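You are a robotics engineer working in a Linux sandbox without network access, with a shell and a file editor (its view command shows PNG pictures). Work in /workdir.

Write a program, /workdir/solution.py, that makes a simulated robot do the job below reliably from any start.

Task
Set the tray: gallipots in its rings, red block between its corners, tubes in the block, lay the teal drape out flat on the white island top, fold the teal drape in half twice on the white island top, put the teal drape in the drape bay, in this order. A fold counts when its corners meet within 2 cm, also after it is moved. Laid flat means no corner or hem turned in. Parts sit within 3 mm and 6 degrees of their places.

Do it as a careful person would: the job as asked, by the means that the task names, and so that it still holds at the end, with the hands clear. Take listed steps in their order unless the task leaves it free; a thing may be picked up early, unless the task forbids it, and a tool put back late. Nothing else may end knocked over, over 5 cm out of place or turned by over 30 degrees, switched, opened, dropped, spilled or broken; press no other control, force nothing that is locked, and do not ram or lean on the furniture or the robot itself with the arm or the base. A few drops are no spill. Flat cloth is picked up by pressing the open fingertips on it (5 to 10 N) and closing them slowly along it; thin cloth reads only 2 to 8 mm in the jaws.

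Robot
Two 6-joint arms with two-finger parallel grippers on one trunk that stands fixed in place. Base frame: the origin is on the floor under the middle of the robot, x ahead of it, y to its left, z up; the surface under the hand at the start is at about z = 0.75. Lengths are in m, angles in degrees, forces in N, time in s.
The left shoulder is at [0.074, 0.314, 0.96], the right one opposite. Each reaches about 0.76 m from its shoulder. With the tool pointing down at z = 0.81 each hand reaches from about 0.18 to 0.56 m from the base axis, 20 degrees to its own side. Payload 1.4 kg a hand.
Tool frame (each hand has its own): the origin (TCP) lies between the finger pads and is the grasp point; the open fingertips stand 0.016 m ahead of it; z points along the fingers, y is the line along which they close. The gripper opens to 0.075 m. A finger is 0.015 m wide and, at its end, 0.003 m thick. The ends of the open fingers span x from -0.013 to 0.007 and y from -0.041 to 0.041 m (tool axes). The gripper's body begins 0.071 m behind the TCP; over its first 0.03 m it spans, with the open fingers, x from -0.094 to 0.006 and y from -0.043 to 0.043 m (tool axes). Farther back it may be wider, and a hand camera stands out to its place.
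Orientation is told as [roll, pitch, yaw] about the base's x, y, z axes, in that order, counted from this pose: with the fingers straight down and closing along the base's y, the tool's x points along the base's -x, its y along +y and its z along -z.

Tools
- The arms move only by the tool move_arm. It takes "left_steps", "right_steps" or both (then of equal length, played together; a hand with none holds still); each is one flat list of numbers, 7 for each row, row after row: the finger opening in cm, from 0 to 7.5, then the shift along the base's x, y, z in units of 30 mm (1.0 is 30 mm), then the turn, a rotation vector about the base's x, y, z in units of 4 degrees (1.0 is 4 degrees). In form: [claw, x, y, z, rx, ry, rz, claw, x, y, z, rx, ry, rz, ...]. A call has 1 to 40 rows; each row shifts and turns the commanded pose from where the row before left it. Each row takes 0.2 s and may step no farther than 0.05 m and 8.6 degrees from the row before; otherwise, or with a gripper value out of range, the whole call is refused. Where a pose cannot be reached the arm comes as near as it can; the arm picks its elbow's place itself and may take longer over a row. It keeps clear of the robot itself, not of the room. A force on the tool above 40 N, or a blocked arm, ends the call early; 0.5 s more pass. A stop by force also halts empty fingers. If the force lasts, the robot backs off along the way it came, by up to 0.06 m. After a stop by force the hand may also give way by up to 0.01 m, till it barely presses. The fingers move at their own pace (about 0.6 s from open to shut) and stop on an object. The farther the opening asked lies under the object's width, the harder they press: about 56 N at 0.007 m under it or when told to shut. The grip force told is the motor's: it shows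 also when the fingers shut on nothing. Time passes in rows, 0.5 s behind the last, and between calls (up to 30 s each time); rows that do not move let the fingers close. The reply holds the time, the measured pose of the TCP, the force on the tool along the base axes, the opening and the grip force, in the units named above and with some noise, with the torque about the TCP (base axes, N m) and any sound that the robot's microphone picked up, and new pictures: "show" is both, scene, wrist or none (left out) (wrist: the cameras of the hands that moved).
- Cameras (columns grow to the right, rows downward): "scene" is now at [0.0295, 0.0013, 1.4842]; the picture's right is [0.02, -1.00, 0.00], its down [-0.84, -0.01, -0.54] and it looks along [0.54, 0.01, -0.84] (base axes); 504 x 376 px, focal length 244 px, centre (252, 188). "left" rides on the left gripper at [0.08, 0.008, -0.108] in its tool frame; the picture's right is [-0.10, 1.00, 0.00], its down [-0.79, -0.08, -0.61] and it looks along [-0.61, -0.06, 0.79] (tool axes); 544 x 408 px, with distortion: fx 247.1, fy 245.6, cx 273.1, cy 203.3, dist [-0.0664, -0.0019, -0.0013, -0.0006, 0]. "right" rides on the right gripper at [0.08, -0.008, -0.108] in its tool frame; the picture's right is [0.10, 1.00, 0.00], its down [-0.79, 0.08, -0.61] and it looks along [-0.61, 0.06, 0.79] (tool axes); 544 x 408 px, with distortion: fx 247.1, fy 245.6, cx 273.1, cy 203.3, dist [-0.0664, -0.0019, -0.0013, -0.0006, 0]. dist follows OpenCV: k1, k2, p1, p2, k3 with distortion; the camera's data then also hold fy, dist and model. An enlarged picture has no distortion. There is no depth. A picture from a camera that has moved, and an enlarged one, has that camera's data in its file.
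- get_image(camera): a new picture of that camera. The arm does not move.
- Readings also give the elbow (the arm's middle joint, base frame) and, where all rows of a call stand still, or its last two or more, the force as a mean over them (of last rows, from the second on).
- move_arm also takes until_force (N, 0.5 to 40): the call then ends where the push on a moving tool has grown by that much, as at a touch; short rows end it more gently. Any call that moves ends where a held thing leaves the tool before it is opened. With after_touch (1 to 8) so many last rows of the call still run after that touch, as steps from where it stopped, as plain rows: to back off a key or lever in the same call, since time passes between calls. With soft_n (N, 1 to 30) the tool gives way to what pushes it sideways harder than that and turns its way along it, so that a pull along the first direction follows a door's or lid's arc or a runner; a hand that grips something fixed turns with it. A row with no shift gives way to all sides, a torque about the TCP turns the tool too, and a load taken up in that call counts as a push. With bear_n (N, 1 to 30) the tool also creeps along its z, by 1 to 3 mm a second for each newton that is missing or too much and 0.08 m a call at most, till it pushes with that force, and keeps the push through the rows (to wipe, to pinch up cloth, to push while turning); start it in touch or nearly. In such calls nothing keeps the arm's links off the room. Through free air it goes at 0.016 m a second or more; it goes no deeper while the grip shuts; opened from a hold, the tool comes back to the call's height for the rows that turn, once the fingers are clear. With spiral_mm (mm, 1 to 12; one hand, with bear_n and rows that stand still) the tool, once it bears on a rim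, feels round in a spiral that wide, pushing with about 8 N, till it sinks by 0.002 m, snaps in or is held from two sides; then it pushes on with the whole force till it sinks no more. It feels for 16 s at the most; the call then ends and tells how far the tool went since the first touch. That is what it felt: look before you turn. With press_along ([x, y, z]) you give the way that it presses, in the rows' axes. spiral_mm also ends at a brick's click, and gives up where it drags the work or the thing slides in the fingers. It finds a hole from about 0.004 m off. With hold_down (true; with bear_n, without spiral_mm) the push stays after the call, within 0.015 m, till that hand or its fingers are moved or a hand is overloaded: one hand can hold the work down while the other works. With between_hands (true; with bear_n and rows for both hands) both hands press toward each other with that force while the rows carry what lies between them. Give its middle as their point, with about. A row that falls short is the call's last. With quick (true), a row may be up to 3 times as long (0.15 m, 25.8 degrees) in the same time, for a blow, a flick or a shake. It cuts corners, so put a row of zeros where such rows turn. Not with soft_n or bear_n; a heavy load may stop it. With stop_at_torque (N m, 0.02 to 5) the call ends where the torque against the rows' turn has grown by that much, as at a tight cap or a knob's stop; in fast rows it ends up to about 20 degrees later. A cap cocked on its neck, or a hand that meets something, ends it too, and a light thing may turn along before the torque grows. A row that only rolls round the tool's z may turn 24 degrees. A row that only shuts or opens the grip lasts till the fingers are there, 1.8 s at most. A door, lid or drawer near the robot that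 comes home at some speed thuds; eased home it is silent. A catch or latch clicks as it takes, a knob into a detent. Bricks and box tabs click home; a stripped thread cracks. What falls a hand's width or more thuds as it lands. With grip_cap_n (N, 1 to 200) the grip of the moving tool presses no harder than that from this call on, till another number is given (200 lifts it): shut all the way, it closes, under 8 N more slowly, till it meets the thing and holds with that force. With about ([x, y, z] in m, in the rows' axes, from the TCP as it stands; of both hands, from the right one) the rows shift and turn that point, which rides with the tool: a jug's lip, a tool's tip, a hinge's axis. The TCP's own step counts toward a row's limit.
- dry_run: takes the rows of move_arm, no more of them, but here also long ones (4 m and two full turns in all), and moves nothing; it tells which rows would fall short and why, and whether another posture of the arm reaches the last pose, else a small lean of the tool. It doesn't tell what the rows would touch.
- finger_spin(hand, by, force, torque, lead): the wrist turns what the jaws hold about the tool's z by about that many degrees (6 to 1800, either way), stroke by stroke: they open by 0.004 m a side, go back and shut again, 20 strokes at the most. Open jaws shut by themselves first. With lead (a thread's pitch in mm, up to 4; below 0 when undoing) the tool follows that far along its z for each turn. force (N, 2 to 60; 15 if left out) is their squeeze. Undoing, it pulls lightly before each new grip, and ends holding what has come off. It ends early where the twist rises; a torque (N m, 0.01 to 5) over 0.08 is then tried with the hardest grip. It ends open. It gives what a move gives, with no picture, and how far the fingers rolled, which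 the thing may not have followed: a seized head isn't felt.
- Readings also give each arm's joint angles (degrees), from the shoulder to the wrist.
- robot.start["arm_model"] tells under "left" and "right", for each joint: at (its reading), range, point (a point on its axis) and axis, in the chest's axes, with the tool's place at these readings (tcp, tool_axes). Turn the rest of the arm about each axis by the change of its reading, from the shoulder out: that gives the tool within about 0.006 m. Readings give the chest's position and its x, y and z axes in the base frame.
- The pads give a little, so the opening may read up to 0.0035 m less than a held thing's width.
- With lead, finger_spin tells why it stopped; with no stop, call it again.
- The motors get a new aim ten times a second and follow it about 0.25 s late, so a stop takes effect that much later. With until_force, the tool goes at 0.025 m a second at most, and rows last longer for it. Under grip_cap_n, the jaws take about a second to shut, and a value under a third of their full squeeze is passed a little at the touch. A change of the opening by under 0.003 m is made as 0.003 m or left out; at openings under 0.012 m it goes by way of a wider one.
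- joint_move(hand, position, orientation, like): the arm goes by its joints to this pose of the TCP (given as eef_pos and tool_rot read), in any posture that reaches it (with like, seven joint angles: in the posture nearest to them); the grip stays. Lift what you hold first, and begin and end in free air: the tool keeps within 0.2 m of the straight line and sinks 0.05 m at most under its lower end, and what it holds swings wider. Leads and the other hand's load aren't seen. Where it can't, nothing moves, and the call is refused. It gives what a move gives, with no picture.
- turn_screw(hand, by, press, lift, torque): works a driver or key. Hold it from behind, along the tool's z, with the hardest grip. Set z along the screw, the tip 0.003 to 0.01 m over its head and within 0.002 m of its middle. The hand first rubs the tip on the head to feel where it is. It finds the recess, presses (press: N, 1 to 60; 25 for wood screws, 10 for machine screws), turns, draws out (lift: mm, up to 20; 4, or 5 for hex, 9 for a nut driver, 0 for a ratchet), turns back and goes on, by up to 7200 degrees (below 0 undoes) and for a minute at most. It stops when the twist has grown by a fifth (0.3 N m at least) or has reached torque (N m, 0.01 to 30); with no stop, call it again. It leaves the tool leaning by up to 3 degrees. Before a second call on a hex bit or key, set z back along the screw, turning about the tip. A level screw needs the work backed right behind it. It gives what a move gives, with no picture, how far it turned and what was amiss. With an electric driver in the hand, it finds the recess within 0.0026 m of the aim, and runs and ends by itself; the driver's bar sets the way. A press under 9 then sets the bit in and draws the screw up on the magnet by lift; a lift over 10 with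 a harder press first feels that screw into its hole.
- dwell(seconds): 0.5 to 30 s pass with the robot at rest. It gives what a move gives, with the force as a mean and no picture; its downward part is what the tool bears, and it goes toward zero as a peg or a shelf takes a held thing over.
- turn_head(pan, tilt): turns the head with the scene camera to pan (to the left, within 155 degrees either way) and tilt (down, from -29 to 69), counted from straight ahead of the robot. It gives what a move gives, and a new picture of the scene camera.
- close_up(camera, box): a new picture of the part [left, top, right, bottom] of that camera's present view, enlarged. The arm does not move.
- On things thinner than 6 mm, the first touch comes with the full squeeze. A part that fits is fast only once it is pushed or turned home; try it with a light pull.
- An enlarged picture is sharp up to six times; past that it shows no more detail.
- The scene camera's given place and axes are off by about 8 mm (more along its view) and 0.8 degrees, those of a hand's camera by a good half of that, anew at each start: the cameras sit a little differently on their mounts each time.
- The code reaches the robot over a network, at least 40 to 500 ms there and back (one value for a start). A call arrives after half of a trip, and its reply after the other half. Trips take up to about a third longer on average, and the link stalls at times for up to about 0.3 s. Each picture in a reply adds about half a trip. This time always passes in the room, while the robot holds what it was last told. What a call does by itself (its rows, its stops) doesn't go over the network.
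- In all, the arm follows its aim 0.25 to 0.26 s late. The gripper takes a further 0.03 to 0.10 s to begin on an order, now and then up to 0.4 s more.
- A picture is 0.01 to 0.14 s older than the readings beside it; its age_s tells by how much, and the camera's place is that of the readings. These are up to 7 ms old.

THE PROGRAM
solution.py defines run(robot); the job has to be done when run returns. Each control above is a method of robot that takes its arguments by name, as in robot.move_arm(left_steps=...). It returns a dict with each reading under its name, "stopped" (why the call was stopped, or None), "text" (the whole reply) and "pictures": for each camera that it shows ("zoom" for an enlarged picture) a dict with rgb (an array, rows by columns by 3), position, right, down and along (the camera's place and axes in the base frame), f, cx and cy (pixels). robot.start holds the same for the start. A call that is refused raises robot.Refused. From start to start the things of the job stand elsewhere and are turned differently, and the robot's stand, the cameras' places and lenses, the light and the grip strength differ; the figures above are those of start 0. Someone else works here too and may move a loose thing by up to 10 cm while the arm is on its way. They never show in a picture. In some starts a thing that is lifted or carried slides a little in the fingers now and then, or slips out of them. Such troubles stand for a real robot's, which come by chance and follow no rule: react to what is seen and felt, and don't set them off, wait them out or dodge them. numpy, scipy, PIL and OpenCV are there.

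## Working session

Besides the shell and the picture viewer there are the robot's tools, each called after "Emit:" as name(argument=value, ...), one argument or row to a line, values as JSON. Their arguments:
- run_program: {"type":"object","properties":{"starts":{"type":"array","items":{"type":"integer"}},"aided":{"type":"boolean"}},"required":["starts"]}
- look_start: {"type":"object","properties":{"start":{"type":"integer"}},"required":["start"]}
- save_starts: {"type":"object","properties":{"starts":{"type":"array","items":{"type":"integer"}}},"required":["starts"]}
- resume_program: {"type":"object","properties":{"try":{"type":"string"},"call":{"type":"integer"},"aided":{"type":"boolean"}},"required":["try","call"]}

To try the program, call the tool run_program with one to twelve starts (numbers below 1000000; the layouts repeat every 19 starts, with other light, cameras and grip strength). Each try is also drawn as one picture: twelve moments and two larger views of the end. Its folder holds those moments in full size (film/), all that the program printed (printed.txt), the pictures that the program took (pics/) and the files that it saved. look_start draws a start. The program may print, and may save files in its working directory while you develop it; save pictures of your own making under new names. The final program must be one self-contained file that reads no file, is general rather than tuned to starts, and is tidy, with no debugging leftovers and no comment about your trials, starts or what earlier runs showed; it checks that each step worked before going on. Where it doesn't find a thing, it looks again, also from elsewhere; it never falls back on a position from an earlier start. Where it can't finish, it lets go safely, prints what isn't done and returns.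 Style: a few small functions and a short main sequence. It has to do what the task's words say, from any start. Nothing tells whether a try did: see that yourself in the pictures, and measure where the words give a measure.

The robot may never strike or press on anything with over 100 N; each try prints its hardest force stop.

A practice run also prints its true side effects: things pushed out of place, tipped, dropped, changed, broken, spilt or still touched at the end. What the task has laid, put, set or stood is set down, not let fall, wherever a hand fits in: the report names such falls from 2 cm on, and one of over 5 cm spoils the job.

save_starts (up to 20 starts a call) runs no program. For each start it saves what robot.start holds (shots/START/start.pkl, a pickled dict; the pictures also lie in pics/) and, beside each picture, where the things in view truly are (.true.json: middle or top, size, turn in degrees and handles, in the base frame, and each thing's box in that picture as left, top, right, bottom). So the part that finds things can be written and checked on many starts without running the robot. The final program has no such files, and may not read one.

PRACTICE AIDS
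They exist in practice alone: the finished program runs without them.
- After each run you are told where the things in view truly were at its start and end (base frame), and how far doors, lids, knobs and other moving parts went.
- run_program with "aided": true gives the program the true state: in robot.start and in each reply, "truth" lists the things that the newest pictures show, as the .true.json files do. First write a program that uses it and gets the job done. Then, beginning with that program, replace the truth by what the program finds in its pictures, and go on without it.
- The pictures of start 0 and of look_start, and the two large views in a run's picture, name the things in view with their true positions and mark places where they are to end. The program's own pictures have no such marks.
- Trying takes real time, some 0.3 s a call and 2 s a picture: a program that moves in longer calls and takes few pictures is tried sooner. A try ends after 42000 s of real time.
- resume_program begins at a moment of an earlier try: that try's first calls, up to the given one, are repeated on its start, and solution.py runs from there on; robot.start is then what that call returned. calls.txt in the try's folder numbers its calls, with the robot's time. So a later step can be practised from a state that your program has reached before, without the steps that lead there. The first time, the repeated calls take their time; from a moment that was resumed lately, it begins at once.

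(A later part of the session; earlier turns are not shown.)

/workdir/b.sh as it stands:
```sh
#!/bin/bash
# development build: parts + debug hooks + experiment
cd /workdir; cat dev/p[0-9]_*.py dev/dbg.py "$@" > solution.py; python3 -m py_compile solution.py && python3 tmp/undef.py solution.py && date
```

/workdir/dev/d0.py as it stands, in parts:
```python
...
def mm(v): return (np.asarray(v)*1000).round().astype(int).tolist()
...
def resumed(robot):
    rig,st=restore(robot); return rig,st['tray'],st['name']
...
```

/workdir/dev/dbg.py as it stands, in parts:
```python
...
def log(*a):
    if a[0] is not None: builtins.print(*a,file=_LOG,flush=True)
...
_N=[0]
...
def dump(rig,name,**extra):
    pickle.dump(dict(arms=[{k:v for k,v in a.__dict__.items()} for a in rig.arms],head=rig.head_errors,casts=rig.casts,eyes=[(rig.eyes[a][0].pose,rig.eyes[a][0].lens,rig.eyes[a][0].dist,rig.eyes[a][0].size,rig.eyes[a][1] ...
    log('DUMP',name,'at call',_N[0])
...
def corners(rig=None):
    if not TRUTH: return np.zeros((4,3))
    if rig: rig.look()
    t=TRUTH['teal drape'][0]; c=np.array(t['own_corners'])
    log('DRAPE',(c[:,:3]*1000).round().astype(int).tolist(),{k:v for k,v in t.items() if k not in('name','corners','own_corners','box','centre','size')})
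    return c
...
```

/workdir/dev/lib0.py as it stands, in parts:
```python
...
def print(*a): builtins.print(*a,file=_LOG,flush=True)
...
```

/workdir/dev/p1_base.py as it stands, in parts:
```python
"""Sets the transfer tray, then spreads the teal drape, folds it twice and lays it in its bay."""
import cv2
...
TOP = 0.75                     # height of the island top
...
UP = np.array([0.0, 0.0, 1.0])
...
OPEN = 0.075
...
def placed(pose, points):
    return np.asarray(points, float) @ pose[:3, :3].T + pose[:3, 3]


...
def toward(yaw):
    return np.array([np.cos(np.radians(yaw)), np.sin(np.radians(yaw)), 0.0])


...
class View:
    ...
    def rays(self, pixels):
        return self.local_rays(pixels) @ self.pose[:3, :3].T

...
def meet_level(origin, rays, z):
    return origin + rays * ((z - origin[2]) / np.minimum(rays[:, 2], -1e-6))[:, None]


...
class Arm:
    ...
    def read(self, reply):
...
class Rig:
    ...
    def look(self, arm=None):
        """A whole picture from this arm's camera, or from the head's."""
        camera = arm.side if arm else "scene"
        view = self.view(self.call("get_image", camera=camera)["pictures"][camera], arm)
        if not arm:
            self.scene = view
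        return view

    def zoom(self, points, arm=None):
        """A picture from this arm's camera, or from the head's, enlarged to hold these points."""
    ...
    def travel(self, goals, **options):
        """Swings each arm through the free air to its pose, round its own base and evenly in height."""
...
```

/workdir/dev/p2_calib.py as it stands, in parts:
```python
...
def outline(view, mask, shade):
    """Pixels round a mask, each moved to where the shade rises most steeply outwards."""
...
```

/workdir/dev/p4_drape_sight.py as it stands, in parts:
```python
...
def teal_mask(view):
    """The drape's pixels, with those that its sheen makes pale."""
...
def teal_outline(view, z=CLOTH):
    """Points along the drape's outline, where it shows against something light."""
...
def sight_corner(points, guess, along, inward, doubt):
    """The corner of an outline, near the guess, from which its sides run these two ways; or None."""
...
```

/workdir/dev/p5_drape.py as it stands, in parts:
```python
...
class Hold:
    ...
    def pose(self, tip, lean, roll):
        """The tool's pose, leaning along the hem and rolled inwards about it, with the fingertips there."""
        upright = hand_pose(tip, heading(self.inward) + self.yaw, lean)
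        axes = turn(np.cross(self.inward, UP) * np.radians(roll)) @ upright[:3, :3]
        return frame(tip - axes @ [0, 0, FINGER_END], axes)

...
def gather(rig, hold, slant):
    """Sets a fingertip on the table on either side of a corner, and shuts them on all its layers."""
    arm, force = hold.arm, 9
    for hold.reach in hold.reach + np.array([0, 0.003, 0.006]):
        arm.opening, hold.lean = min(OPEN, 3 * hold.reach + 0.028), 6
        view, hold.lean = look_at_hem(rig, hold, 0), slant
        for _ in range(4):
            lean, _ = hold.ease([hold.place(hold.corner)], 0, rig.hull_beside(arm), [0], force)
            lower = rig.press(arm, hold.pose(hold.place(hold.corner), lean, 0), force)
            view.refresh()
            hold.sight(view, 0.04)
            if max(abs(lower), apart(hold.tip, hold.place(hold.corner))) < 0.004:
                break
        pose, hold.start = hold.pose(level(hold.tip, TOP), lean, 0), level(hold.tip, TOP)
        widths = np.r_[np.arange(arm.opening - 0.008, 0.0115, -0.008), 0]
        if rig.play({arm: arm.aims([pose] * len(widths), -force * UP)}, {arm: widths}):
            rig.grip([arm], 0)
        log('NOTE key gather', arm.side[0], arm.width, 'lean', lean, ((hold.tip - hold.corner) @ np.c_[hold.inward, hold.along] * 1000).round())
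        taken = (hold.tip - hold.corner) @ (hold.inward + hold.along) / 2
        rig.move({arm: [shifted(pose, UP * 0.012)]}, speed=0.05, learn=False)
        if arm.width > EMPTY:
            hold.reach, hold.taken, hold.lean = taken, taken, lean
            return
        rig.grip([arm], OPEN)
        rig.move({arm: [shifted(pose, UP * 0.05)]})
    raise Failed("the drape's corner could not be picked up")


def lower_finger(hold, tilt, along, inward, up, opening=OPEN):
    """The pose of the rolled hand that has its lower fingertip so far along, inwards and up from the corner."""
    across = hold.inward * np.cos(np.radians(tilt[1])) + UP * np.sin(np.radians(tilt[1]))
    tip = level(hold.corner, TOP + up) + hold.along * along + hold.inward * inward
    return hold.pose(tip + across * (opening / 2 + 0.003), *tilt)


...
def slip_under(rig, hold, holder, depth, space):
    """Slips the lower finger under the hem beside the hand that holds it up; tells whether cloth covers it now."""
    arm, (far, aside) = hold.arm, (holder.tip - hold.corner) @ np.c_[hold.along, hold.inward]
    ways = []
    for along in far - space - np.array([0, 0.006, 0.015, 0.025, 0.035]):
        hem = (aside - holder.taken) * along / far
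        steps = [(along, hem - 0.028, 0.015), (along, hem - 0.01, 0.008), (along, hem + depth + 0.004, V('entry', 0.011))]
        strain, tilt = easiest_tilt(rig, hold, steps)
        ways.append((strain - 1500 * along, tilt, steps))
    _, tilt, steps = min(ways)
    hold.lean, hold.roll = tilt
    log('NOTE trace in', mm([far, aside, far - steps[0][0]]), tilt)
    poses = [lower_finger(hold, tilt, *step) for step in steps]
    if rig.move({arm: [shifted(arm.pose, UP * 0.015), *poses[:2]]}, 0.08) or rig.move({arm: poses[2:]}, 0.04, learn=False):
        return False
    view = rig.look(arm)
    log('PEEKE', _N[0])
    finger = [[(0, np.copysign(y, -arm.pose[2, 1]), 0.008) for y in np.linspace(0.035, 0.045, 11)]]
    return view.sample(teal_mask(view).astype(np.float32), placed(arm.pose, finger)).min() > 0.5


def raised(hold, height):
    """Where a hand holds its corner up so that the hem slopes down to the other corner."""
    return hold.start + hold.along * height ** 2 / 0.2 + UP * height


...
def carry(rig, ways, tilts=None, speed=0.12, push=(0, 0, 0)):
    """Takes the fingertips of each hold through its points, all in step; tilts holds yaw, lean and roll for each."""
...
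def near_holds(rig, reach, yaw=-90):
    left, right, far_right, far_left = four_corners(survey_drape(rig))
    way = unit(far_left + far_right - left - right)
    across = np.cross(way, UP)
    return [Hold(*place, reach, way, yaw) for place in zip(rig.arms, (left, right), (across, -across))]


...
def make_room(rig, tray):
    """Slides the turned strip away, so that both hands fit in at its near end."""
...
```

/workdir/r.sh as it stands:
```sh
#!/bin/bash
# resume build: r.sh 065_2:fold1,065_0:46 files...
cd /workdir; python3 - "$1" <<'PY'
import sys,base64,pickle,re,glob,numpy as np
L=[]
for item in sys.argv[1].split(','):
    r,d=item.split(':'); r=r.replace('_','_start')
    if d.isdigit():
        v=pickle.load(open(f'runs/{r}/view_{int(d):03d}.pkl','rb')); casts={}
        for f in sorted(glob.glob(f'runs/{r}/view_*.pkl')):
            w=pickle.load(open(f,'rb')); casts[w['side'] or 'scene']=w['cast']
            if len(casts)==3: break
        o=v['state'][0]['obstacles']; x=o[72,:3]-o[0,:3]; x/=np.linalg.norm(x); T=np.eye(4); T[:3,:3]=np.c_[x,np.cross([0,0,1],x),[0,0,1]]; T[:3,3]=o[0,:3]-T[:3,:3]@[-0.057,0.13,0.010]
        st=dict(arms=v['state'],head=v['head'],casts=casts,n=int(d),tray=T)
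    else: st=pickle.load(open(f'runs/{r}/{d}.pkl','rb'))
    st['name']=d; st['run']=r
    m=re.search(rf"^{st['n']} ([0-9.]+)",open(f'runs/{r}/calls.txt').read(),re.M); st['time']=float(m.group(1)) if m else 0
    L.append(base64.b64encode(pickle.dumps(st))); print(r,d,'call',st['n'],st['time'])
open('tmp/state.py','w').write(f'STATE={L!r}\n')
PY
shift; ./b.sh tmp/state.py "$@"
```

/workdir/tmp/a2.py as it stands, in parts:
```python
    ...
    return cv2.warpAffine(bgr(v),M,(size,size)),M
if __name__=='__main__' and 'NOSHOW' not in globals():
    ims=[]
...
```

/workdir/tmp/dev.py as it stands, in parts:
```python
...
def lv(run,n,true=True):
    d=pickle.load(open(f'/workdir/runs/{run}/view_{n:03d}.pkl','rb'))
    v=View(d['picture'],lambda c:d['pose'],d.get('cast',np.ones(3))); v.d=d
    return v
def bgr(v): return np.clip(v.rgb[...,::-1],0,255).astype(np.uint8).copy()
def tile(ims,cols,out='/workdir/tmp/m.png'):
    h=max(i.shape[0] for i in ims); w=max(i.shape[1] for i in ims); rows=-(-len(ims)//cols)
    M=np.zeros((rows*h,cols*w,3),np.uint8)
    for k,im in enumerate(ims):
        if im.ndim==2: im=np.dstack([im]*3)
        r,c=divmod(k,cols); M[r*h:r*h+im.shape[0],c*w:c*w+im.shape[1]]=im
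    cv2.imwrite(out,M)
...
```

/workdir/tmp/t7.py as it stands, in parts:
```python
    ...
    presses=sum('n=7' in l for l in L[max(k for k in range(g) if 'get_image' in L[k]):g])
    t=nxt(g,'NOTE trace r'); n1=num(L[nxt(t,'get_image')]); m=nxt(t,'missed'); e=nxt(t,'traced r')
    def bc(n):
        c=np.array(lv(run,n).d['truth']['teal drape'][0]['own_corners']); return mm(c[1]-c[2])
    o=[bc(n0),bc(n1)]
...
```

```bash
cd /workdir && cat > tmp/t14.py <<'EOF'
import sys,glob,re,numpy as np
f=lambda v:','.join(str(int(x)) for x in v)
for r in sys.argv[1:]:
  for d in sorted(glob.glob(f'/workdir/runs/{r}*')):
    T=open(d+'/log.txt').read()
    if 'NOTE fold_again' not in T: continue
    tu=eval(re.findall(r'NOTE turned (\[\[.*\]\])',T)[0])
    T=T[T.index('DUMP turned'):T.index('DUMP fold_again')]
    t=[eval(x) for x in re.findall(r'NOTE t (\[\[.*\]\])',T)]
    a=T[:T.rindex('NOTE release')]; c=np.array(eval(re.findall(r'DRAPE (\[\[.*?\]\])',a)[-1]))
    e=np.array(eval(re.findall(r'DRAPE (\[\[.*?\]\])',T)[-1]))
    print(d.split('/')[-1].replace('start',''),'BC turned',f(tu[1]),'grip',f(t[0][1]),f(t[-1][1]),'| rel B-C',f(c[1]-c[2]),'C-D',f(c[2]-c[3]),'A-D',f(c[0]-c[3]),'| end B-C',f(e[1]-e[2]),'C-D',f(e[2]-e[3]),'A-D',f(e[0]-e[3]),'max',int(max(np.linalg.norm(p-q) for p in e for q in e)))
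EOF
python3 tmp/t14.py 104 105 106
```

```text
Traceback (most recent call last):
  File "/workdir/tmp/t14.py", line 7, in <module>
    tu=eval(re.findall(r'NOTE turned (\[\[.*\]\])',T)[0])
            ~~~~~~~~~~~~~~~~~~~~~~~~~~~~~~~~~~~~~~~~~^^^
IndexError: list index out of range
```

```bash
cd /workdir && sed -i "s/r'NOTE turned /r'NOTE (?:key )?turned /; s/r'NOTE t /r'NOTE (?:key )?t /; s/if 'NOTE fold_again' not in T/if 'DUMP fold_again' not in T or 'DUMP turned' not in T/" tmp/t14.py; python3 tmp/t14.py 105 106; grep -h "turned" runs/104_start65/log.txt
```

```text
105_76 BC turned 7,1,17 grip 2,-5,-1 2,-3,-6 | rel B-C -3,-5,-7 C-D -22,-27,46 A-D 2,-6,12 | end B-C 0,-6,-4 C-D 12,-20,4 A-D 3,-7,1 max 28
105_77 BC turned 6,-8,13 grip 5,-12,4 11,-8,-8 | rel B-C 5,-11,-13 C-D -16,-5,41 A-D -1,-10,7 | end B-C 0,-14,-7 C-D -1,-7,7 A-D -1,-11,1 max 21
105_78 BC turned 8,-7,15 grip 2,-3,0 3,-5,-4 | rel B-C 1,-7,-4 C-D -20,0,52 A-D 4,-6,11 | end B-C 5,-6,-5 C-D 2,-4,8 A-D 4,-8,2 max 12
105_80 BC turned 4,-2,14 grip 0,0,2 1,-5,-1 | rel B-C 1,-4,-2 C-D -13,-2,45 A-D -2,-5,9 | end B-C 5,-5,-5 C-D -2,-8,6 A-D -2,-5,1 max 13
105_81 BC turned 11,1,18 grip 2,-1,1 1,-5,-3 | rel B-C 0,-5,-3 C-D -20,-2,47 A-D 0,-6,10 | end B-C 5,-3,-3 C-D -7,-8,5 A-D 0,-7,2 max 11
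105_83 BC turned 8,-1,17 grip 0,7,3 2,3,5 | rel B-C 2,4,0 C-D -18,-6,42 A-D -2,-8,7 | end B-C 6,2,-3 C-D -3,-7,5 A-D -2,-9,1 max 9
105_84 BC turned 7,-4,17 grip 1,-4,2 0,-8,-2 | rel B-C 1,-9,0 C-D -15,0,43 A-D 0,-10,4 | end B-C 3,-8,-2 C-D 3,-4,5 A-D 0,-10,1 max 13
105_85 BC turned 4,2,14 grip -1,7,3 2,5,6 | rel B-C 4,4,4 C-D -30,-13,42 A-D -1,2,11 | end B-C 9,1,-2 C-D -9,-9,5 A-D -1,2,3 max 13
105_87 BC turned 5,-2,16 grip 1,-3,1 1,-3,-4 | rel B-C -1,-3,-4 C-D -22,-11,43 A-D -2,-9,8 | end B-C 3,-5,-3 C-D -5,-12,5 A-D -2,-10,1 max 17
106_79 BC turned 6,0,15 grip 2,0,1 1,-1,-4 | rel B-C 0,-2,-4 C-D -22,5,48 A-D 1,0,13 | end B-C 6,0,-2 C-D -5,1,5 A-D 1,-4,2 max 8
106_82 BC turned 10,-10,10 grip 8,23,-3 1,24,3 | rel B-C -3,22,-8 C-D -18,-6,50 A-D 5,1,13 | end B-C 6,29,0 C-D 0,2,3 A-D 5,-2,2 max 33
106_84 BC turned 4,-4,16 grip -2,13,5 2,9,9 | rel B-C 2,11,1 C-D -27,-11,46 A-D 0,-5,10 | end B-C 13,12,-3 C-D -6,-6,6 A-D 1,-6,2 max 17
106_85 BC turned 7,-1,18 grip 0,-2,2 1,-4,-4 | rel B-C 1,-5,-2 C-D -19,-10,48 A-D 2,-7,2 | end B-C 5,-5,-5 C-D 2,-11,5 A-D 2,-6,1 max 17
106_86 BC turned 5,-8,11 grip -2,4,4 2,3,3 | rel B-C 3,2,2 C-D -19,-12,46 A-D 2,-10,2 | end B-C 10,3,-5 C-D 5,2,5 A-D 2,-10,2 max 19
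106_88 BC turned 8,-6,14 grip 2,-2,0 1,-2,-5 | rel B-C 0,-1,-2 C-D -50,-24,45 A-D 4,-2,9 | end B-C 13,5,-11 C-D -10,-4,14 A-D 6,-3,2 max 20
106_89 BC turned 7,-5,12 grip -4,5,4 1,2,5 | rel B-C 2,5,2 C-D -20,-22,44 A-D -5,-14,14 | end B-C 11,5,-3 C-D -6,-21,4 A-D -4,-18,0 max 22
106_90 BC turned 2,1,13 grip -3,9,4 1,8,5 | rel B-C 2,8,2 C-D -28,-19,46 A-D 0,-7,2 | end B-C 13,14,-3 C-D -6,-16,4 A-D -1,-7,0 max 19
106_91 BC turned 5,0,14 grip 0,1,2 2,0,0 | rel B-C 1,0,-2 C-D -18,8,48 A-D -4,-4,12 | end B-C 6,2,-2 C-D 0,6,5 A-D -4,-7,1 max 18
106_93 BC turned 9,-2,13 grip 4,-3,-2 1,0,-7 | rel B-C -2,-3,-7 C-D -19,-17,42 A-D 3,-1,13 | end B-C 4,-1,-5 C-D -2,-17,5 A-D 4,-4,2 max 18
```

```bash
cd /workdir; cat tmp/v3.py; python3 tmp/v3.py r 106_76 106_82 106_84 106_79
```

```text
# v3.py side run_start...: head view, corner view (with sighting), entry, before shut, after
exec(open('/workdir/tmp/dev.py').read())
import re
ims=[]; side=sys.argv[1]
for a in sys.argv[2:]:
    run=a.replace('_','_start'); L=open(f'/workdir/runs/{run}/log.txt').read().split('\n')
    nxt=lambda i,s:min([k for k in range(i,len(L)) if s in L[k]] or [len(L)-1])
    t=nxt(0,'NOTE trace '+side); c=np.r_[eval(L[t][L[t].index('['):]),752]/1000
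    ns=[int(L[t-1].split()[1]),int(L[nxt(t,'get_image')].split()[0][1:])]+[int(L[nxt(t,k)].split()[1]) for k in('PEEKC','PEEKW')]
    for k,n in enumerate(ns):
        v=lv(run,n); im=bgr(v)
        if k<2: dots(im,v.project(c),r=5)
        if k==1:
            s=sight_corner(teal_outline(v),c,toward(-98 if side=='l' else 82),toward(-8),0.05); print(a,None if s is None else ((s-c)*1000).round())
        if k and s is not None: dots(im,v.project(s),(255,0,0),r=5)
        im=cv2.resize(im,None,fx=0.66,fy=0.66,interpolation=cv2.INTER_AREA); cv2.putText(im,f'{a}#{n}',(3,12),0,0.42,(0,0,255)); ims.append(im)
tile(ims,4)
106_76 [-16.  -7.   0.]
106_82 [-7. -7.  0.]
106_84 [-9. -5.  0.]
106_79 [-16.  -3.   0.]
```

View /workdir/tmp/m.png

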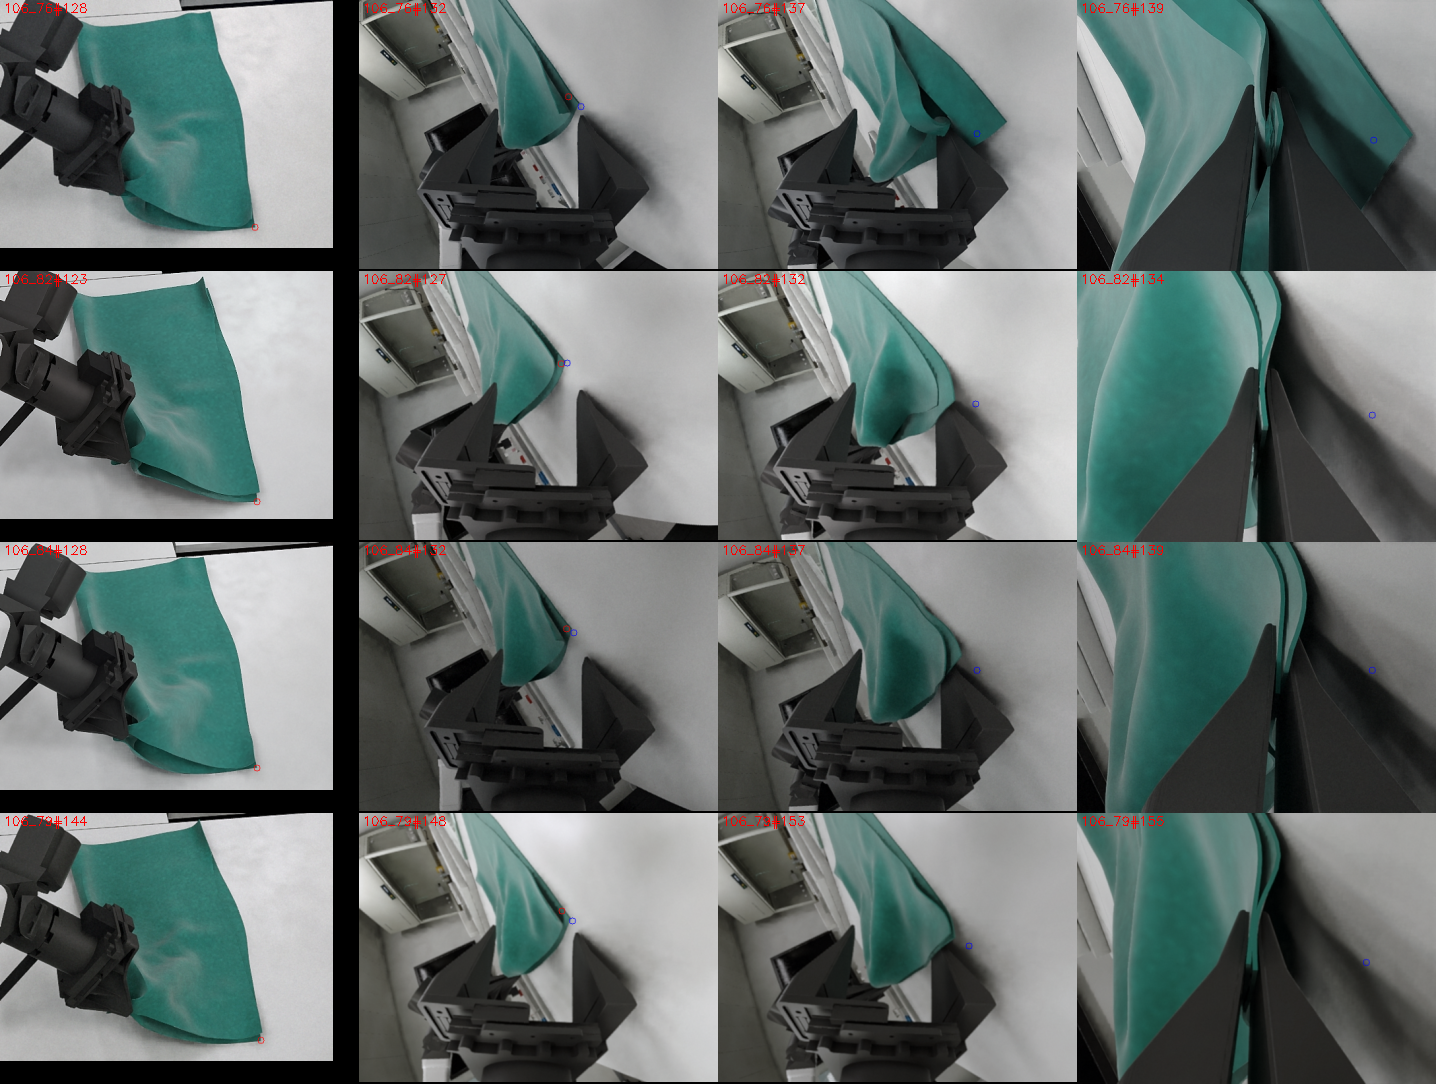

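```bash
cd /workdir && cat > tmp/t15.py <<'EOF'
# B and C movement through the right hand's entry
exec(open('/workdir/tmp/dev.py').read())
import re
f=lambda v:','.join(str(int(round(x*1000))) for x in v)
for r in sys.argv[1:]:
  for d in sorted(glob.glob(f'/workdir/runs/{r}*')):
    L=open(d+'/log.txt').read().split('\n'); run=d.split('/')[-1]
    nxt=lambda i,s:min([k for k in range(i,len(L)) if s in L[k]] or [len(L)-1])
    g=nxt(0,'key gather'); t=nxt(0,'NOTE trace r')
    try: ns=[max(int(l.split()[0][1:]) for l in L[:g] if 'get_image' in l),int(L[t-1].split()[1])]+[int(L[nxt(t,k)].split()[1]) for k in('PEEKE','PEEKC','PEEKW')]
    except Exception: continue
    cs=[np.array(lv(run,n).d['truth']['teal drape'][0]['own_corners']) for n in ns]
    print(run.replace('start',''),L[nxt(t,'trace in')][14:].replace(' ',''),' | '.join(f(c[1]-c[2]) for c in cs),'  C:',' | '.join(f((c[2]-cs[0][2])[:2]) for c in cs[1:4]))
EOF
python3 tmp/t15.py 105 106
cat > tmp/v4.py <<'EOF'
# v4.py side cols scale marker run_start...: the picture named by the first marker after the trace line
exec(open('/workdir/tmp/dev.py').read())
ims=[]; side,cols,sc,marks=sys.argv[1],int(sys.argv[2]),float(sys.argv[3]),sys.argv[4].split(',')
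for a in sys.argv[5:]:
    run=a.replace('_','_start'); L=open(f'/workdir/runs/{run}/log.txt').read().split('\n')
    nxt=lambda i,s:min([k for k in range(i,len(L)) if s in L[k]] or [len(L)-1])
    t=nxt(0,'NOTE trace '+side)
    for m in marks:
        n=int(L[nxt(t-1,m+' ')].split()[1]); im=cv2.resize(bgr(lv(run,n)),None,fx=sc,fy=sc,interpolation=cv2.INTER_AREA); cv2.putText(im,f'{a}#{n}',(3,12),0,0.42,(0,0,255)); ims.append(im)
tile(ims,cols)
EOF
python3 tmp/v4.py r 4 0.68 PEEKE 106_76 106_82 106_84 106_86 106_79 105_86 105_81 105_78
```

```text
105_76 [180,37,40](36,54) 8,-1,17 | 6,1,17 | 6,-1,15 | 7,-4,5 | 2,-5,-1   C: -20,6 | -20,11 | -15,4
105_77 [152,39,40](36,54) 6,-9,13 | 4,-10,12 | 2,-13,11 | 2,-12,1 | 5,-12,4   C: -24,17 | -21,27 | -21,10
105_78 [167,39,40](36,54) 9,-7,15 | 5,-2,15 | 4,-5,11 | 7,-2,7 | 2,-3,0   C: -20,10 | -19,19 | -16,6
105_79 [166,62,40](36,54) 9,4,17 | 8,14,15 | 9,15,16 | 9,10,5 | 12,13,28   C: -28,22 | -25,31 | -30,14
105_80 [170,37,46](36,54) 5,-3,14 | 4,0,14 | 3,-2,13 | 4,-2,8 | 0,0,2   C: -24,14 | -20,24 | -19,3
105_81 [161,49,40](36,54) 11,0,18 | 8,1,17 | 7,-1,15 | 7,0,7 | 3,-1,1   C: -24,21 | -20,33 | -19,15
105_82 [173,37,40](36,54) 8,-10,11 | 6,0,10 | 35,50,12 | 24,54,-5 | 25,54,-8   C: -23,9 | -23,19 | -20,1
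105_83 [172,39,40](36,54) 7,-1,17 | 4,5,16 | 4,2,14 | 5,8,15 | 0,7,3   C: -24,15 | -23,22 | -18,6
105_84 [161,33,40](36,54) 6,-6,17 | 5,-2,18 | 5,-4,17 | 7,-5,11 | 1,-4,2   C: -19,10 | -17,20 | -16,3
105_85 [168,43,40](36,54) 5,2,14 | 2,6,13 | 2,5,12 | 1,6,9 | -1,7,3   C: -27,20 | -25,25 | -21,7
105_86 [176,39,40](36,54) 4,-6,14 | 3,2,12 | 12,24,12 | 10,27,6 | 7,26,0   C: -21,9 | -21,16 | -17,4
105_87 [169,37,40](36,54) 5,-2,16 | 3,0,16 | 4,-1,15 | 3,-5,5 | 1,-3,1   C: -19,9 | -19,13 | -15,6
106_76 [173,39,46](42,54) 5,4,19 | 3,9,18 | 14,16,33 | 19,30,22 | 21,6,19   C: -20,11 | -20,21 | -32,-15
106_79 [160,44,40](42,54) 6,0,15 | 5,0,13 | 4,-2,12 | 4,-2,2 | 2,0,1   C: -20,12 | -16,34 | -15,8
106_82 [161,40,40](42,54) 11,-9,11 | 7,-3,9 | 14,23,12 | 9,24,0 | 8,23,-3   C: -23,12 | -23,20 | -19,6
106_84 [171,28,40](42,54) 4,-4,16 | 0,6,16 | 3,3,14 | 0,12,12 | -2,13,5   C: -15,1 | -15,18 | -10,-11
106_85 [164,36,40](42,54) 7,-1,18 | 5,2,17 | 5,-2,16 | 3,-2,7 | 0,-2,2   C: -20,13 | -19,21 | -15,7
106_86 [176,31,40](42,54) 5,-7,11 | -1,3,11 | 0,-2,10 | 1,3,9 | -2,4,4   C: -14,-7 | -16,8 | -10,-13
106_88 [161,34,40](42,54) 8,-6,15 | 6,-2,13 | 5,-6,14 | 5,-2,5 | 2,-2,0   C: -20,11 | -18,22 | -14,6
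106_89 [166,34,40](42,54) 7,-6,12 | 2,-1,10 | 2,-3,9 | 1,2,12 | -4,5,4   C: -11,-1 | -12,11 | -4,-12
106_90 [174,32,40](42,54) 2,0,13 | -2,9,12 | -1,7,11 | -2,8,9 | -3,9,4   C: -16,2 | -17,11 | -10,-4
106_91 [174,30,40](42,54) 5,0,14 | 0,3,11 | 1,2,10 | 1,1,3 | 0,1,2   C: -21,10 | -20,17 | -16,5
106_93 [169,37,40](42,54) 10,-2,13 | 9,-4,12 | 9,-8,11 | 7,-3,2 | 4,-3,-2   C: -20,14 | -19,24 | -12,1
```

View /workdir/tmp/m.png

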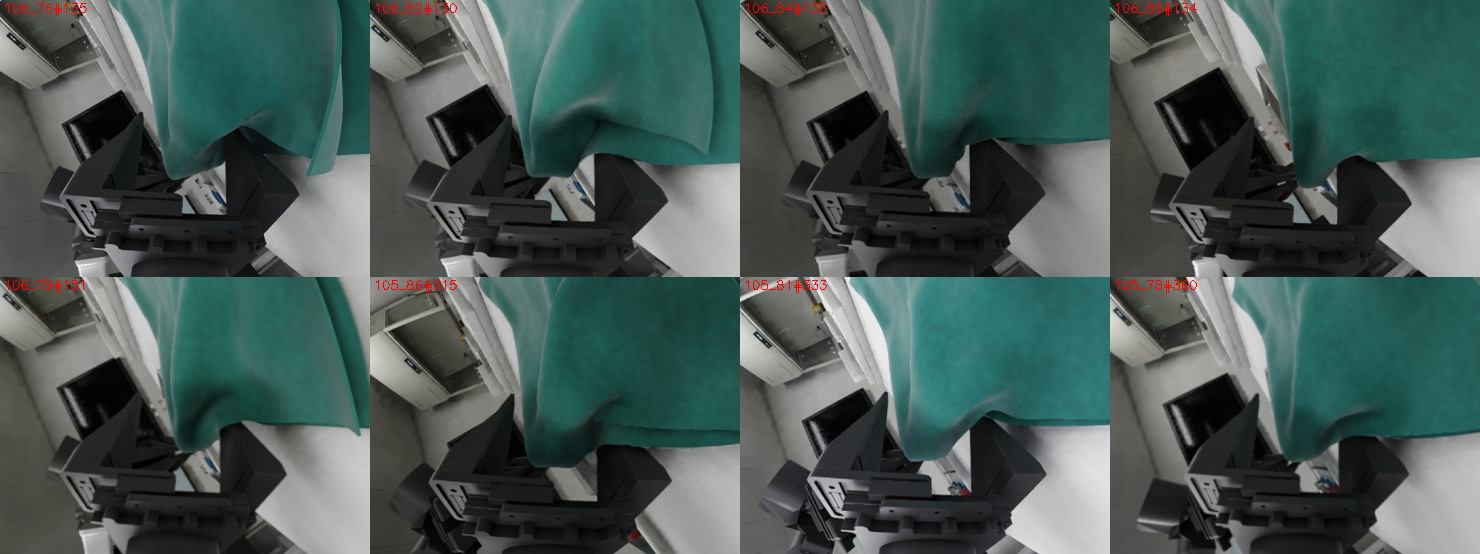

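```bash
cd /workdir && cat > tmp/t16.py <<'EOF'
# hem profile from head and wrist silhouettes: t16.py side runs
exec(open('/workdir/tmp/dev.py').read())
import re
side=sys.argv[1]
def profile(h,w,c,along,inward,As):
    zs=np.arange(0,0.06,0.002); out=[]
    E=[]
    for v in (h,w):
        m=teal_mask(v); px=outline(v,m,v.rgb[...,0]); R=v.rays(px); R=R[R[:,2]<-0.02]; e=[]
        for z in zs:
            p=(meet_level(v.origin,R,TOP+z)-c)@np.c_[along,inward]
            e.append([p[np.abs(p[:,0]-a)<0.003,1].min(initial=1) for a in As])
        E.append(np.array(e))
    for k in range(len(As)):
        i=np.argmax(E[1][:,k]<=E[0][:,k]); out.append((zs[i],E[0][i,k],E[1][3,k]))
    return np.array(out)
def show(run,nh,nw,side):
    h,w=lv(run,nh),lv(run,nw); al=toward(90 if side=='r' else -90); P=teal_outline(h); c=P[(P@(al+toward(0))).argmin()]
    s=sight_corner(teal_outline(w),c,al,toward(0),0.05)
    if s is None: return 'no corner'
    s0=sight_corner(P,c,al,toward(0),0.05); h.pose[:3,3]+=s-(c if s0 is None else s0)
    tip=placed(w.d['arms'][0 if side=='r' else 1],[0,0,0.016]); far=(tip-s)@al
    o=profile(h,w,s,al,toward(0),far-np.array([0.03,0.045,0.06,0.08,0.1]))*1000
    return f"h {(tip[2]-TOP)*1000:.0f} far {far*1000:.0f} aside {(tip-s)[0]*1000:.0f} z {o[:,0].round().astype(int)} x {o[:,1].round().astype(int)} seen {o[:,2].round().astype(int)}"
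if __name__=='__main__':
 for r in sys.argv[2:]:
  for d in sorted(glob.glob(f'/workdir/runs/{r}*')):
    L=open(d+'/log.txt').read().split('\n'); run=d.split('/')[-1]
    nxt=lambda i,s:min([k for k in range(i,len(L)) if s in L[k]] or [len(L)-1])
    for t in [k for k in range(len(L)) if 'NOTE trace '+side in L[k]]:
        print(run.replace('start',''),show(run,int(L[t-1].split()[1]),int(L[nxt(t,'get_image')].split()[0][1:]),side))
EOF
python3 tmp/t16.py r 105 106; python3 tmp/t16.py l 106
```

```text
105_76 h 55 far 176 aside 60 z [0 0 0 0 0] x [50 45 37 27 16] seen [41 35 29 20 12]
105_77 h 54 far 147 aside 62 z [ 0  0  0  0 10] x [37 25 17  8 -1] seen [35 26 18  9  1]
105_78 h 53 far 167 aside 39 z [0 0 0 0 0] x [33 24 17 10  4] seen [17 13 10  6  2]
105_79 h 53 far 157 aside 84 z [ 0  0  0  0 10] x [33 24 20 13  1] seen [30 24 18 10  4]
105_79 h 63 far 159 aside 88 z [0 0 0 0 0] x [46 38 29 17  9] seen [41 33 25 15  6]
105_80 h 46 far 162 aside 72 z [0 0 0 0 0] x [47 37 30 18  9] seen [41 33 26 16  7]
105_81 h 52 far 156 aside 65 z [0 0 0 0 0] x [43 35 27 16  7] seen [32 25 19 11  5]
105_82 h 53 far 165 aside 69 z [ 0  0  0  0 10] x [57 46 34 20  5] seen [45 38 28 17  8]
105_82 h 63 far 164 aside 72 z [0 0 0 0 0] x [60 54 43 26 14] seen [50 41 32 20 10]
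105_82 h 57 far 133 aside 77 z [0 0 0 0 0] x [67 62 48 25  8] seen [44 34 24 11  0]
105_82 h 63 far 124 aside 78 z [0 0 0 0 0] x [66 56 36 13 -4] seen [38 27 18  6 -4]
105_83 h 51 far 168 aside 61 z [0 0 0 0 0] x [47 37 27 19 10] seen [36 29 24 15  8]
105_84 h 53 far 157 aside 56 z [ 0  0  0  0 12] x [42 30 22 12 -1] seen [36 28 21 10  3]
105_84 h 53 far 157 aside 56 z [ 0  0  0  0 12] x [45 30 22 13 -1] seen [35 28 20 12  3]
105_85 h 54 far 166 aside 54 z [0 0 0 0 0] x [46 37 28 16  9] seen [27 21 18 11  6]
105_86 h 63 far 165 aside 80 z [0 0 0 0 0] x [70 61 49 32 18] seen [55 45 35 24 12]
105_86 h 61 far 161 aside 79 z [0 0 0 0 0] x [63 49 33 18  9] seen [47 38 28 15  7]
105_86 h 51 far 126 aside 98 z [0 0 0 0 0] x [77 62 32  7 -5] seen [52 37 22  5 -8]
105_86 h 65 far 117 aside 101 z [0 0 0 0 4] x [95 77 49  7 -9] seen [ 54  37  22   4 -11]
105_87 h 54 far 166 aside 54 z [0 0 0 0 0] x [41 33 23 14  5] seen [31 25 19 11  5]
106_76 h 51 far 171 aside 49 z [0 0 0 0 0] x [25 17 13  6  3] seen [15 12  8  5  2]
106_76 h 60 far 182 aside 64 z [0 0 0 0 0] x [41 32 25 16 10] seen [26 21 17 11  7]
106_79 h 50 far 160 aside 42 z [0 0 0 0 0] x [24 16 12  7  2] seen [14 12  8  4  0]
106_82 h 55 far 160 aside 45 z [0 0 0 0 0] x [49 41 33 19  9] seen [30 24 20 11  6]
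106_84 h 55 far 170 aside 38 z [0 0 0 0 0] x [28 13  8  3  0] seen [13  9  6  1 -2]
106_85 h 53 far 163 aside 48 z [0 0 0 0 0] x [53 37 26 16  7] seen [29 24 19 12  5]
106_86 h 53 far 176 aside 24 z [0 0 0 0 0] x [21 10  3 -2 -5] seen [ 4  1 -2 -5 -7]
106_88 h 54 far 161 aside 34 z [0 0 0 0 0] x [27 20 14  4  3] seen [13 10  7  4  1]
106_89 h 52 far 166 aside 21 z [0 0 0 0 0] x [ 5  2 -2 -3 -4] seen [-1 -2 -3 -5 -6]
106_90 h 53 far 174 aside 35 z [0 0 0 0 0] x [26 26 22 13  5] seen [16 12  9  5  1]
106_91 h 56 far 174 aside 37 z [0 0 0 0 0] x [28 22 19 12  8] seen [21 17 13  9  5]
106_92 h 53 far 143 aside -8 z [0 6 0 0 0] x [-22 -20 -15 -15  -8] seen [-28 -20 -17 -18 -14]
106_93 h 56 far 168 aside 39 z [0 0 0 0 0] x [34 26 22 14  6] seen [20 17 12  8  4]
106_76 h 44 far 147 aside 16 z [0 0 0 0 0] x [48 40 32 23 14] seen [35 29 24 17  9]
106_76 no corner
106_79 h 39 far 146 aside 41 z [0 0 0 0 0] x [58 54 39 21  8] seen [44 34 27 17  7]
106_82 h 41 far 150 aside 33 z [0 0 0 0 0] x [55 47 37 24 10] seen [36 30 24 16  8]
106_84 h 44 far 148 aside 40 z [0 0 0 0 0] x [55 46 37 25 13] seen [39 32 26 17  8]
106_85 h 42 far 144 aside 31 z [0 0 0 0 0] x [53 42 33 22  9] seen [43 35 28 18  8]
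106_86 h 43 far 134 aside 47 z [0 0 0 0 0] x [67 54 40 22  6] seen [46 36 28 17  4]
106_88 h 43 far 150 aside 53 z [0 0 0 0 0] x [49 41 31 21 10] seen [41 35 29 20 11]
106_89 h 45 far 128 aside 34 z [0 0 0 0 0] x [56 43 29 13 -1] seen [43 32 23 10 -2]
106_90 no corner
106_91 h 43 far 152 aside 41 z [0 0 0 0 0] x [52 49 39 28 16] seen [44 37 30 21 12]
106_93 h 43 far 146 aside 38 z [0 0 0 0 0] x [52 43 34 22 10] seen [35 30 24 14  7]
```

```bash
cd /workdir && cat > dev/e46.py <<'EOF'
P['play']=0.04
@guarded
def run(robot):
    rig,tray,name=resumed(robot)
    if name=='turned':
        make_room(rig,tray); dump(rig,'room',tray=tray)
    holds = left, right = near_holds(rig, 0.012, -45)
    right.yaw=90
    gather(rig, left, 30)
    c0=corners(rig)
    carry(rig, {left: [raised(left, height) for height in (0.02, 0.035, 0.048)]}, [(-55, 42, 0), (-72, 48, 0), (-90, 54, -12)], 0.1)
    rig.right.opening=OPEN
    for k,(a,i,h) in enumerate([(15,0,55),(5,15,55),(-5,25,55),(3,40,75),(13,50,90)]):
        carry(rig,{left:[left.start+(left.along*a+left.inward*i+UP*h)/1000]},speed=0.08)
        if not k: rig.travel({rig.right:lower_finger(right,(6,36),0.05,-0.06,0.015)})
        rig.zoom(c0[2]+np.array([[0.15,0.25,0],[-0.08,-0.05,0]])); n=_N[0]; rig.look(rig.right); c=corners()
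        log('NOTE key S',k,n,'C',mm((c[2]-c0[2])[:2]),'D',mm((c[3]-c0[3])[:2]),'B-C',mm(c[1]-c[2]))
EOF
./r.sh 106_76:turned,106_82:turned,106_84:turned dev/d0.py dev/e46.py
```

```text
106_start76 turned call 101 212.0
106_start82 turned call 97 192.2
106_start84 turned call 103 218.3
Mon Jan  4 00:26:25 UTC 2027
```

Emit:
resume_program(
  try="106_start76",
  call=101,
  aided=true,
)

```text
start 76: the program ran to its end; ended at 270 s after 42 calls; force stops 0; side effects: et drape is still touched; picture: runs/107_start76/film.png
truly, at the start (base frame, m): steel gallipot middle [0.287, 0.375, 0.765], turned -32.0 degrees; steel gallipot middle [0.36, 0.375, 0.765], turned -90.0 degrees; red tube block middle [0.425, 0.362, 0.764], turned -100.0 degrees; flushing tube middle [0.519, 0.37, 0.794], turned -107.0 degrees; flushing tube middle [0.561, 0.357, 0.794], turned -107.0 degrees; teal drape middle [0.434, -0.245, 0.756], its own corners [[0.354, -0.088, 0.751], [0.28, -0.433, 0.751], [0.496, -0.38, 0.751], [0.569, -0.05, 0.751]], 48% lying open; white island top top [0.475, -0.165, 0.75], turned -90.0 degrees; drape bay top [0.486, 0.18, 0.754], turned -90.0 degrees; transfer tray middle [0.428, 0.18, 0.76], turned -90.0 degrees; island labels drawer middle [0.36, 0.115, 0.617], slid to 0.0 (shut 0.0, open 0.361); white tube stand middle [0.54, 0.363, 0.763], turned -107.0 degrees
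truly, at the end (base frame, m): teal drape middle [0.571, -0.206, 0.763], its own corners [[0.74, -0.314, 0.762], [0.392, -0.268, 0.775], [0.385, -0.276, 0.759], [0.739, -0.31, 0.751]], 44% lying open; white island top top [0.475, -0.165, 0.75], turned -90.0 degrees; drape bay top [0.486, 0.18, 0.754], turned -90.0 degrees; island denuding drawer middle [0.36, -0.495, 0.617], slid to 0.0 (shut 0.0, open 0.361); transfer tray middle [0.428, 0.18, 0.76], turned -90.0 degrees; island labels drawer middle [0.36, 0.115, 0.617], slid to 0.0 (shut 0.0, open 0.361); island fourth cable flap middle [0.808, -0.013, 0.742], turned to -0.0 degrees (shut 0.0, open 95.0)
truly, parts that move: island labels drawer slides from 0 (shut) to 361 (open) mm: 0 at the start, 0 to 0 on the way, 0 at the end; island denuding drawer slides from 0 (shut) to 361 (open) mm: 0 at the start, 0 to 0 on the way, 0 at the end; island tissue drawer slides from 0 (shut) to 361 (open) mm: 0 at the start, 0 to 0 on the way, 0 at the end; island fourth cable flap turns from 0 (shut) to 95 (open) degrees: -0 at the start, -0 to -0 on the way, -0 at the end; island blocks drawer slides from 0 (shut) to 361 (open) mm: 0 at the start, 0 to 0 on the way, 0 at the end; island third cable flap turns from 0 (shut) to 95 (open) degrees: -0 at the start, -0 to -0 on the way, -0 at the end; yellow carry incubator lid turns from 0 (shut) to 95 (open) degrees: -0 at the start, -0 to -0 on the way, -0 at the end
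```

Emit:
resume_program(
  try="106_start82",
  call=97,
  aided=true,
)

```text
start 82: the program ran to its end; ended at 245 s after 41 calls; force stops 0; side effects: et drape is still touched; picture: runs/108_start82/film.png
truly, at the start (base frame, m): steel gallipot middle [0.335, 0.45, 0.765], turned -66.0 degrees; steel gallipot middle [0.407, 0.444, 0.765], turned -100.0 degrees; red tube block middle [0.478, 0.443, 0.764], turned -91.0 degrees; flushing tube middle [0.542, 0.437, 0.794], turned -93.0 degrees; flushing tube middle [0.586, 0.435, 0.794], turned -93.0 degrees; teal drape middle [0.432, -0.176, 0.756], its own corners [[0.348, -0.021, 0.751], [0.283, -0.368, 0.751], [0.497, -0.309, 0.751], [0.562, 0.022, 0.751]], 48% lying open; white island top top [0.525, -0.115, 0.75], turned -90.0 degrees; drape bay top [0.536, 0.23, 0.754], turned -90.0 degrees; transfer tray middle [0.478, 0.23, 0.76], turned -90.0 degrees; island labels drawer middle [0.41, 0.165, 0.617], slid to 0.0 (shut 0.0, open 0.361); white tube stand middle [0.564, 0.436, 0.763], turned -93.0 degrees
truly, at the end (base frame, m): steel gallipot middle [0.335, 0.45, 0.765], turned -66.0 degrees; steel gallipot middle [0.407, 0.444, 0.765], turned -100.0 degrees; red tube block middle [0.478, 0.443, 0.764], turned -91.0 degrees; flushing tube middle [0.542, 0.437, 0.794], turned -93.0 degrees; flushing tube middle [0.586, 0.435, 0.794], turned -93.0 degrees; teal drape middle [0.616, -0.182, 0.764], its own corners [[0.78, -0.291, 0.771], [0.428, -0.244, 0.758], [0.421, -0.241, 0.754], [0.775, -0.299, 0.751]], 45% lying open; white island top top [0.525, -0.115, 0.75], turned -90.0 degrees; island denuding drawer middle [0.41, -0.445, 0.617], slid to 0.0 (shut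 0.0, open 0.361); transfer tray middle [0.478, 0.23, 0.76], turned -90.0 degrees; island labels drawer middle [0.41, 0.165, 0.617], slid to 0.0 (shut 0.0, open 0.361); island fourth cable flap middle [0.858, 0.037, 0.742], turned to -0.0 degrees (shut 0.0, open 95.0); island blocks drawer middle [0.402, -0.445, 0.428], slid to 0.0 (shut 0.0, open 0.361)
truly, parts that move: island labels drawer slides from 0 (shut) to 361 (open) mm: 0 at the start, 0 to 0 on the way, 0 at the end; yellow carry incubator lid turns from 0 (shut) to 95 (open) degrees: -0 at the start, -0 to -0 on the way, -0 at the end; island denuding drawer slides from 0 (shut) to 361 (open) mm: 0 at the start, 0 to 0 on the way, 0 at the end; island tissue drawer slides from 0 (shut) to 361 (open) mm: 0 at the start, 0 to 0 on the way, 0 at the end; island blocks drawer slides from 0 (shut) to 361 (open) mm: 0 at the start, 0 to 0 on the way, 0 at the end; island fourth cable flap turns from 0 (shut) to 95 (open) degrees: -0 at the start, -0 to -0 on the way, -0 at the end; island third cable flap turns from 0 (shut) to 95 (open) degrees: -0 at the start, -0 to -0 on the way, -0 at the end
```

```bash
cd /workdir && cat > tmp/t17.py <<'EOF'
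exec(open('/workdir/tmp/dev.py').read())
ims=[]
for r in sys.argv[1:]:
  for d in sorted(glob.glob(f'/workdir/runs/{r}*')):
    run=d.split('/')[-1]; S=[l for l in open(d+'/log.txt') if 'key S' in l or 'FAILED' in l]; print(*S,sep='')
    for k in (0,1):
        for l in S:
            n=int(l.split()[4])+k; im=cv2.resize(bgr(lv(run,n)),(300,225),interpolation=cv2.INTER_AREA); ims.append(im)
tile(ims,5)
EOF
python3 tmp/t17.py 107 108
```

```text
NOTE key S 0 130 C [-12, -1] D [-13, 11] B-C [3, 7, 18]
NOTE key S 1 133 C [-14, 6] D [-13, 10] B-C [5, 7, 15]
NOTE key S 2 136 C [-14, 15] D [-14, 10] B-C [7, 7, 16]
NOTE key S 3 139 C [-13, 19] D [-15, 9] B-C [6, 7, 15]
NOTE key S 4 142 C [-13, 19] D [-15, 8] B-C [7, 8, 16]

NOTE key S 0 125 C [-7, -1] D [-7, 4] B-C [8, -4, 10]
NOTE key S 1 128 C [-8, 6] D [-8, 4] B-C [8, -2, 7]
NOTE key S 2 131 C [-9, 19] D [-11, 2] B-C [8, -1, 6]
NOTE key S 3 134 C [-8, 28] D [-13, 0] B-C [7, -3, 3]
NOTE key S 4 137 C [-9, 28] D [-13, 0] B-C [7, -3, 4]
```

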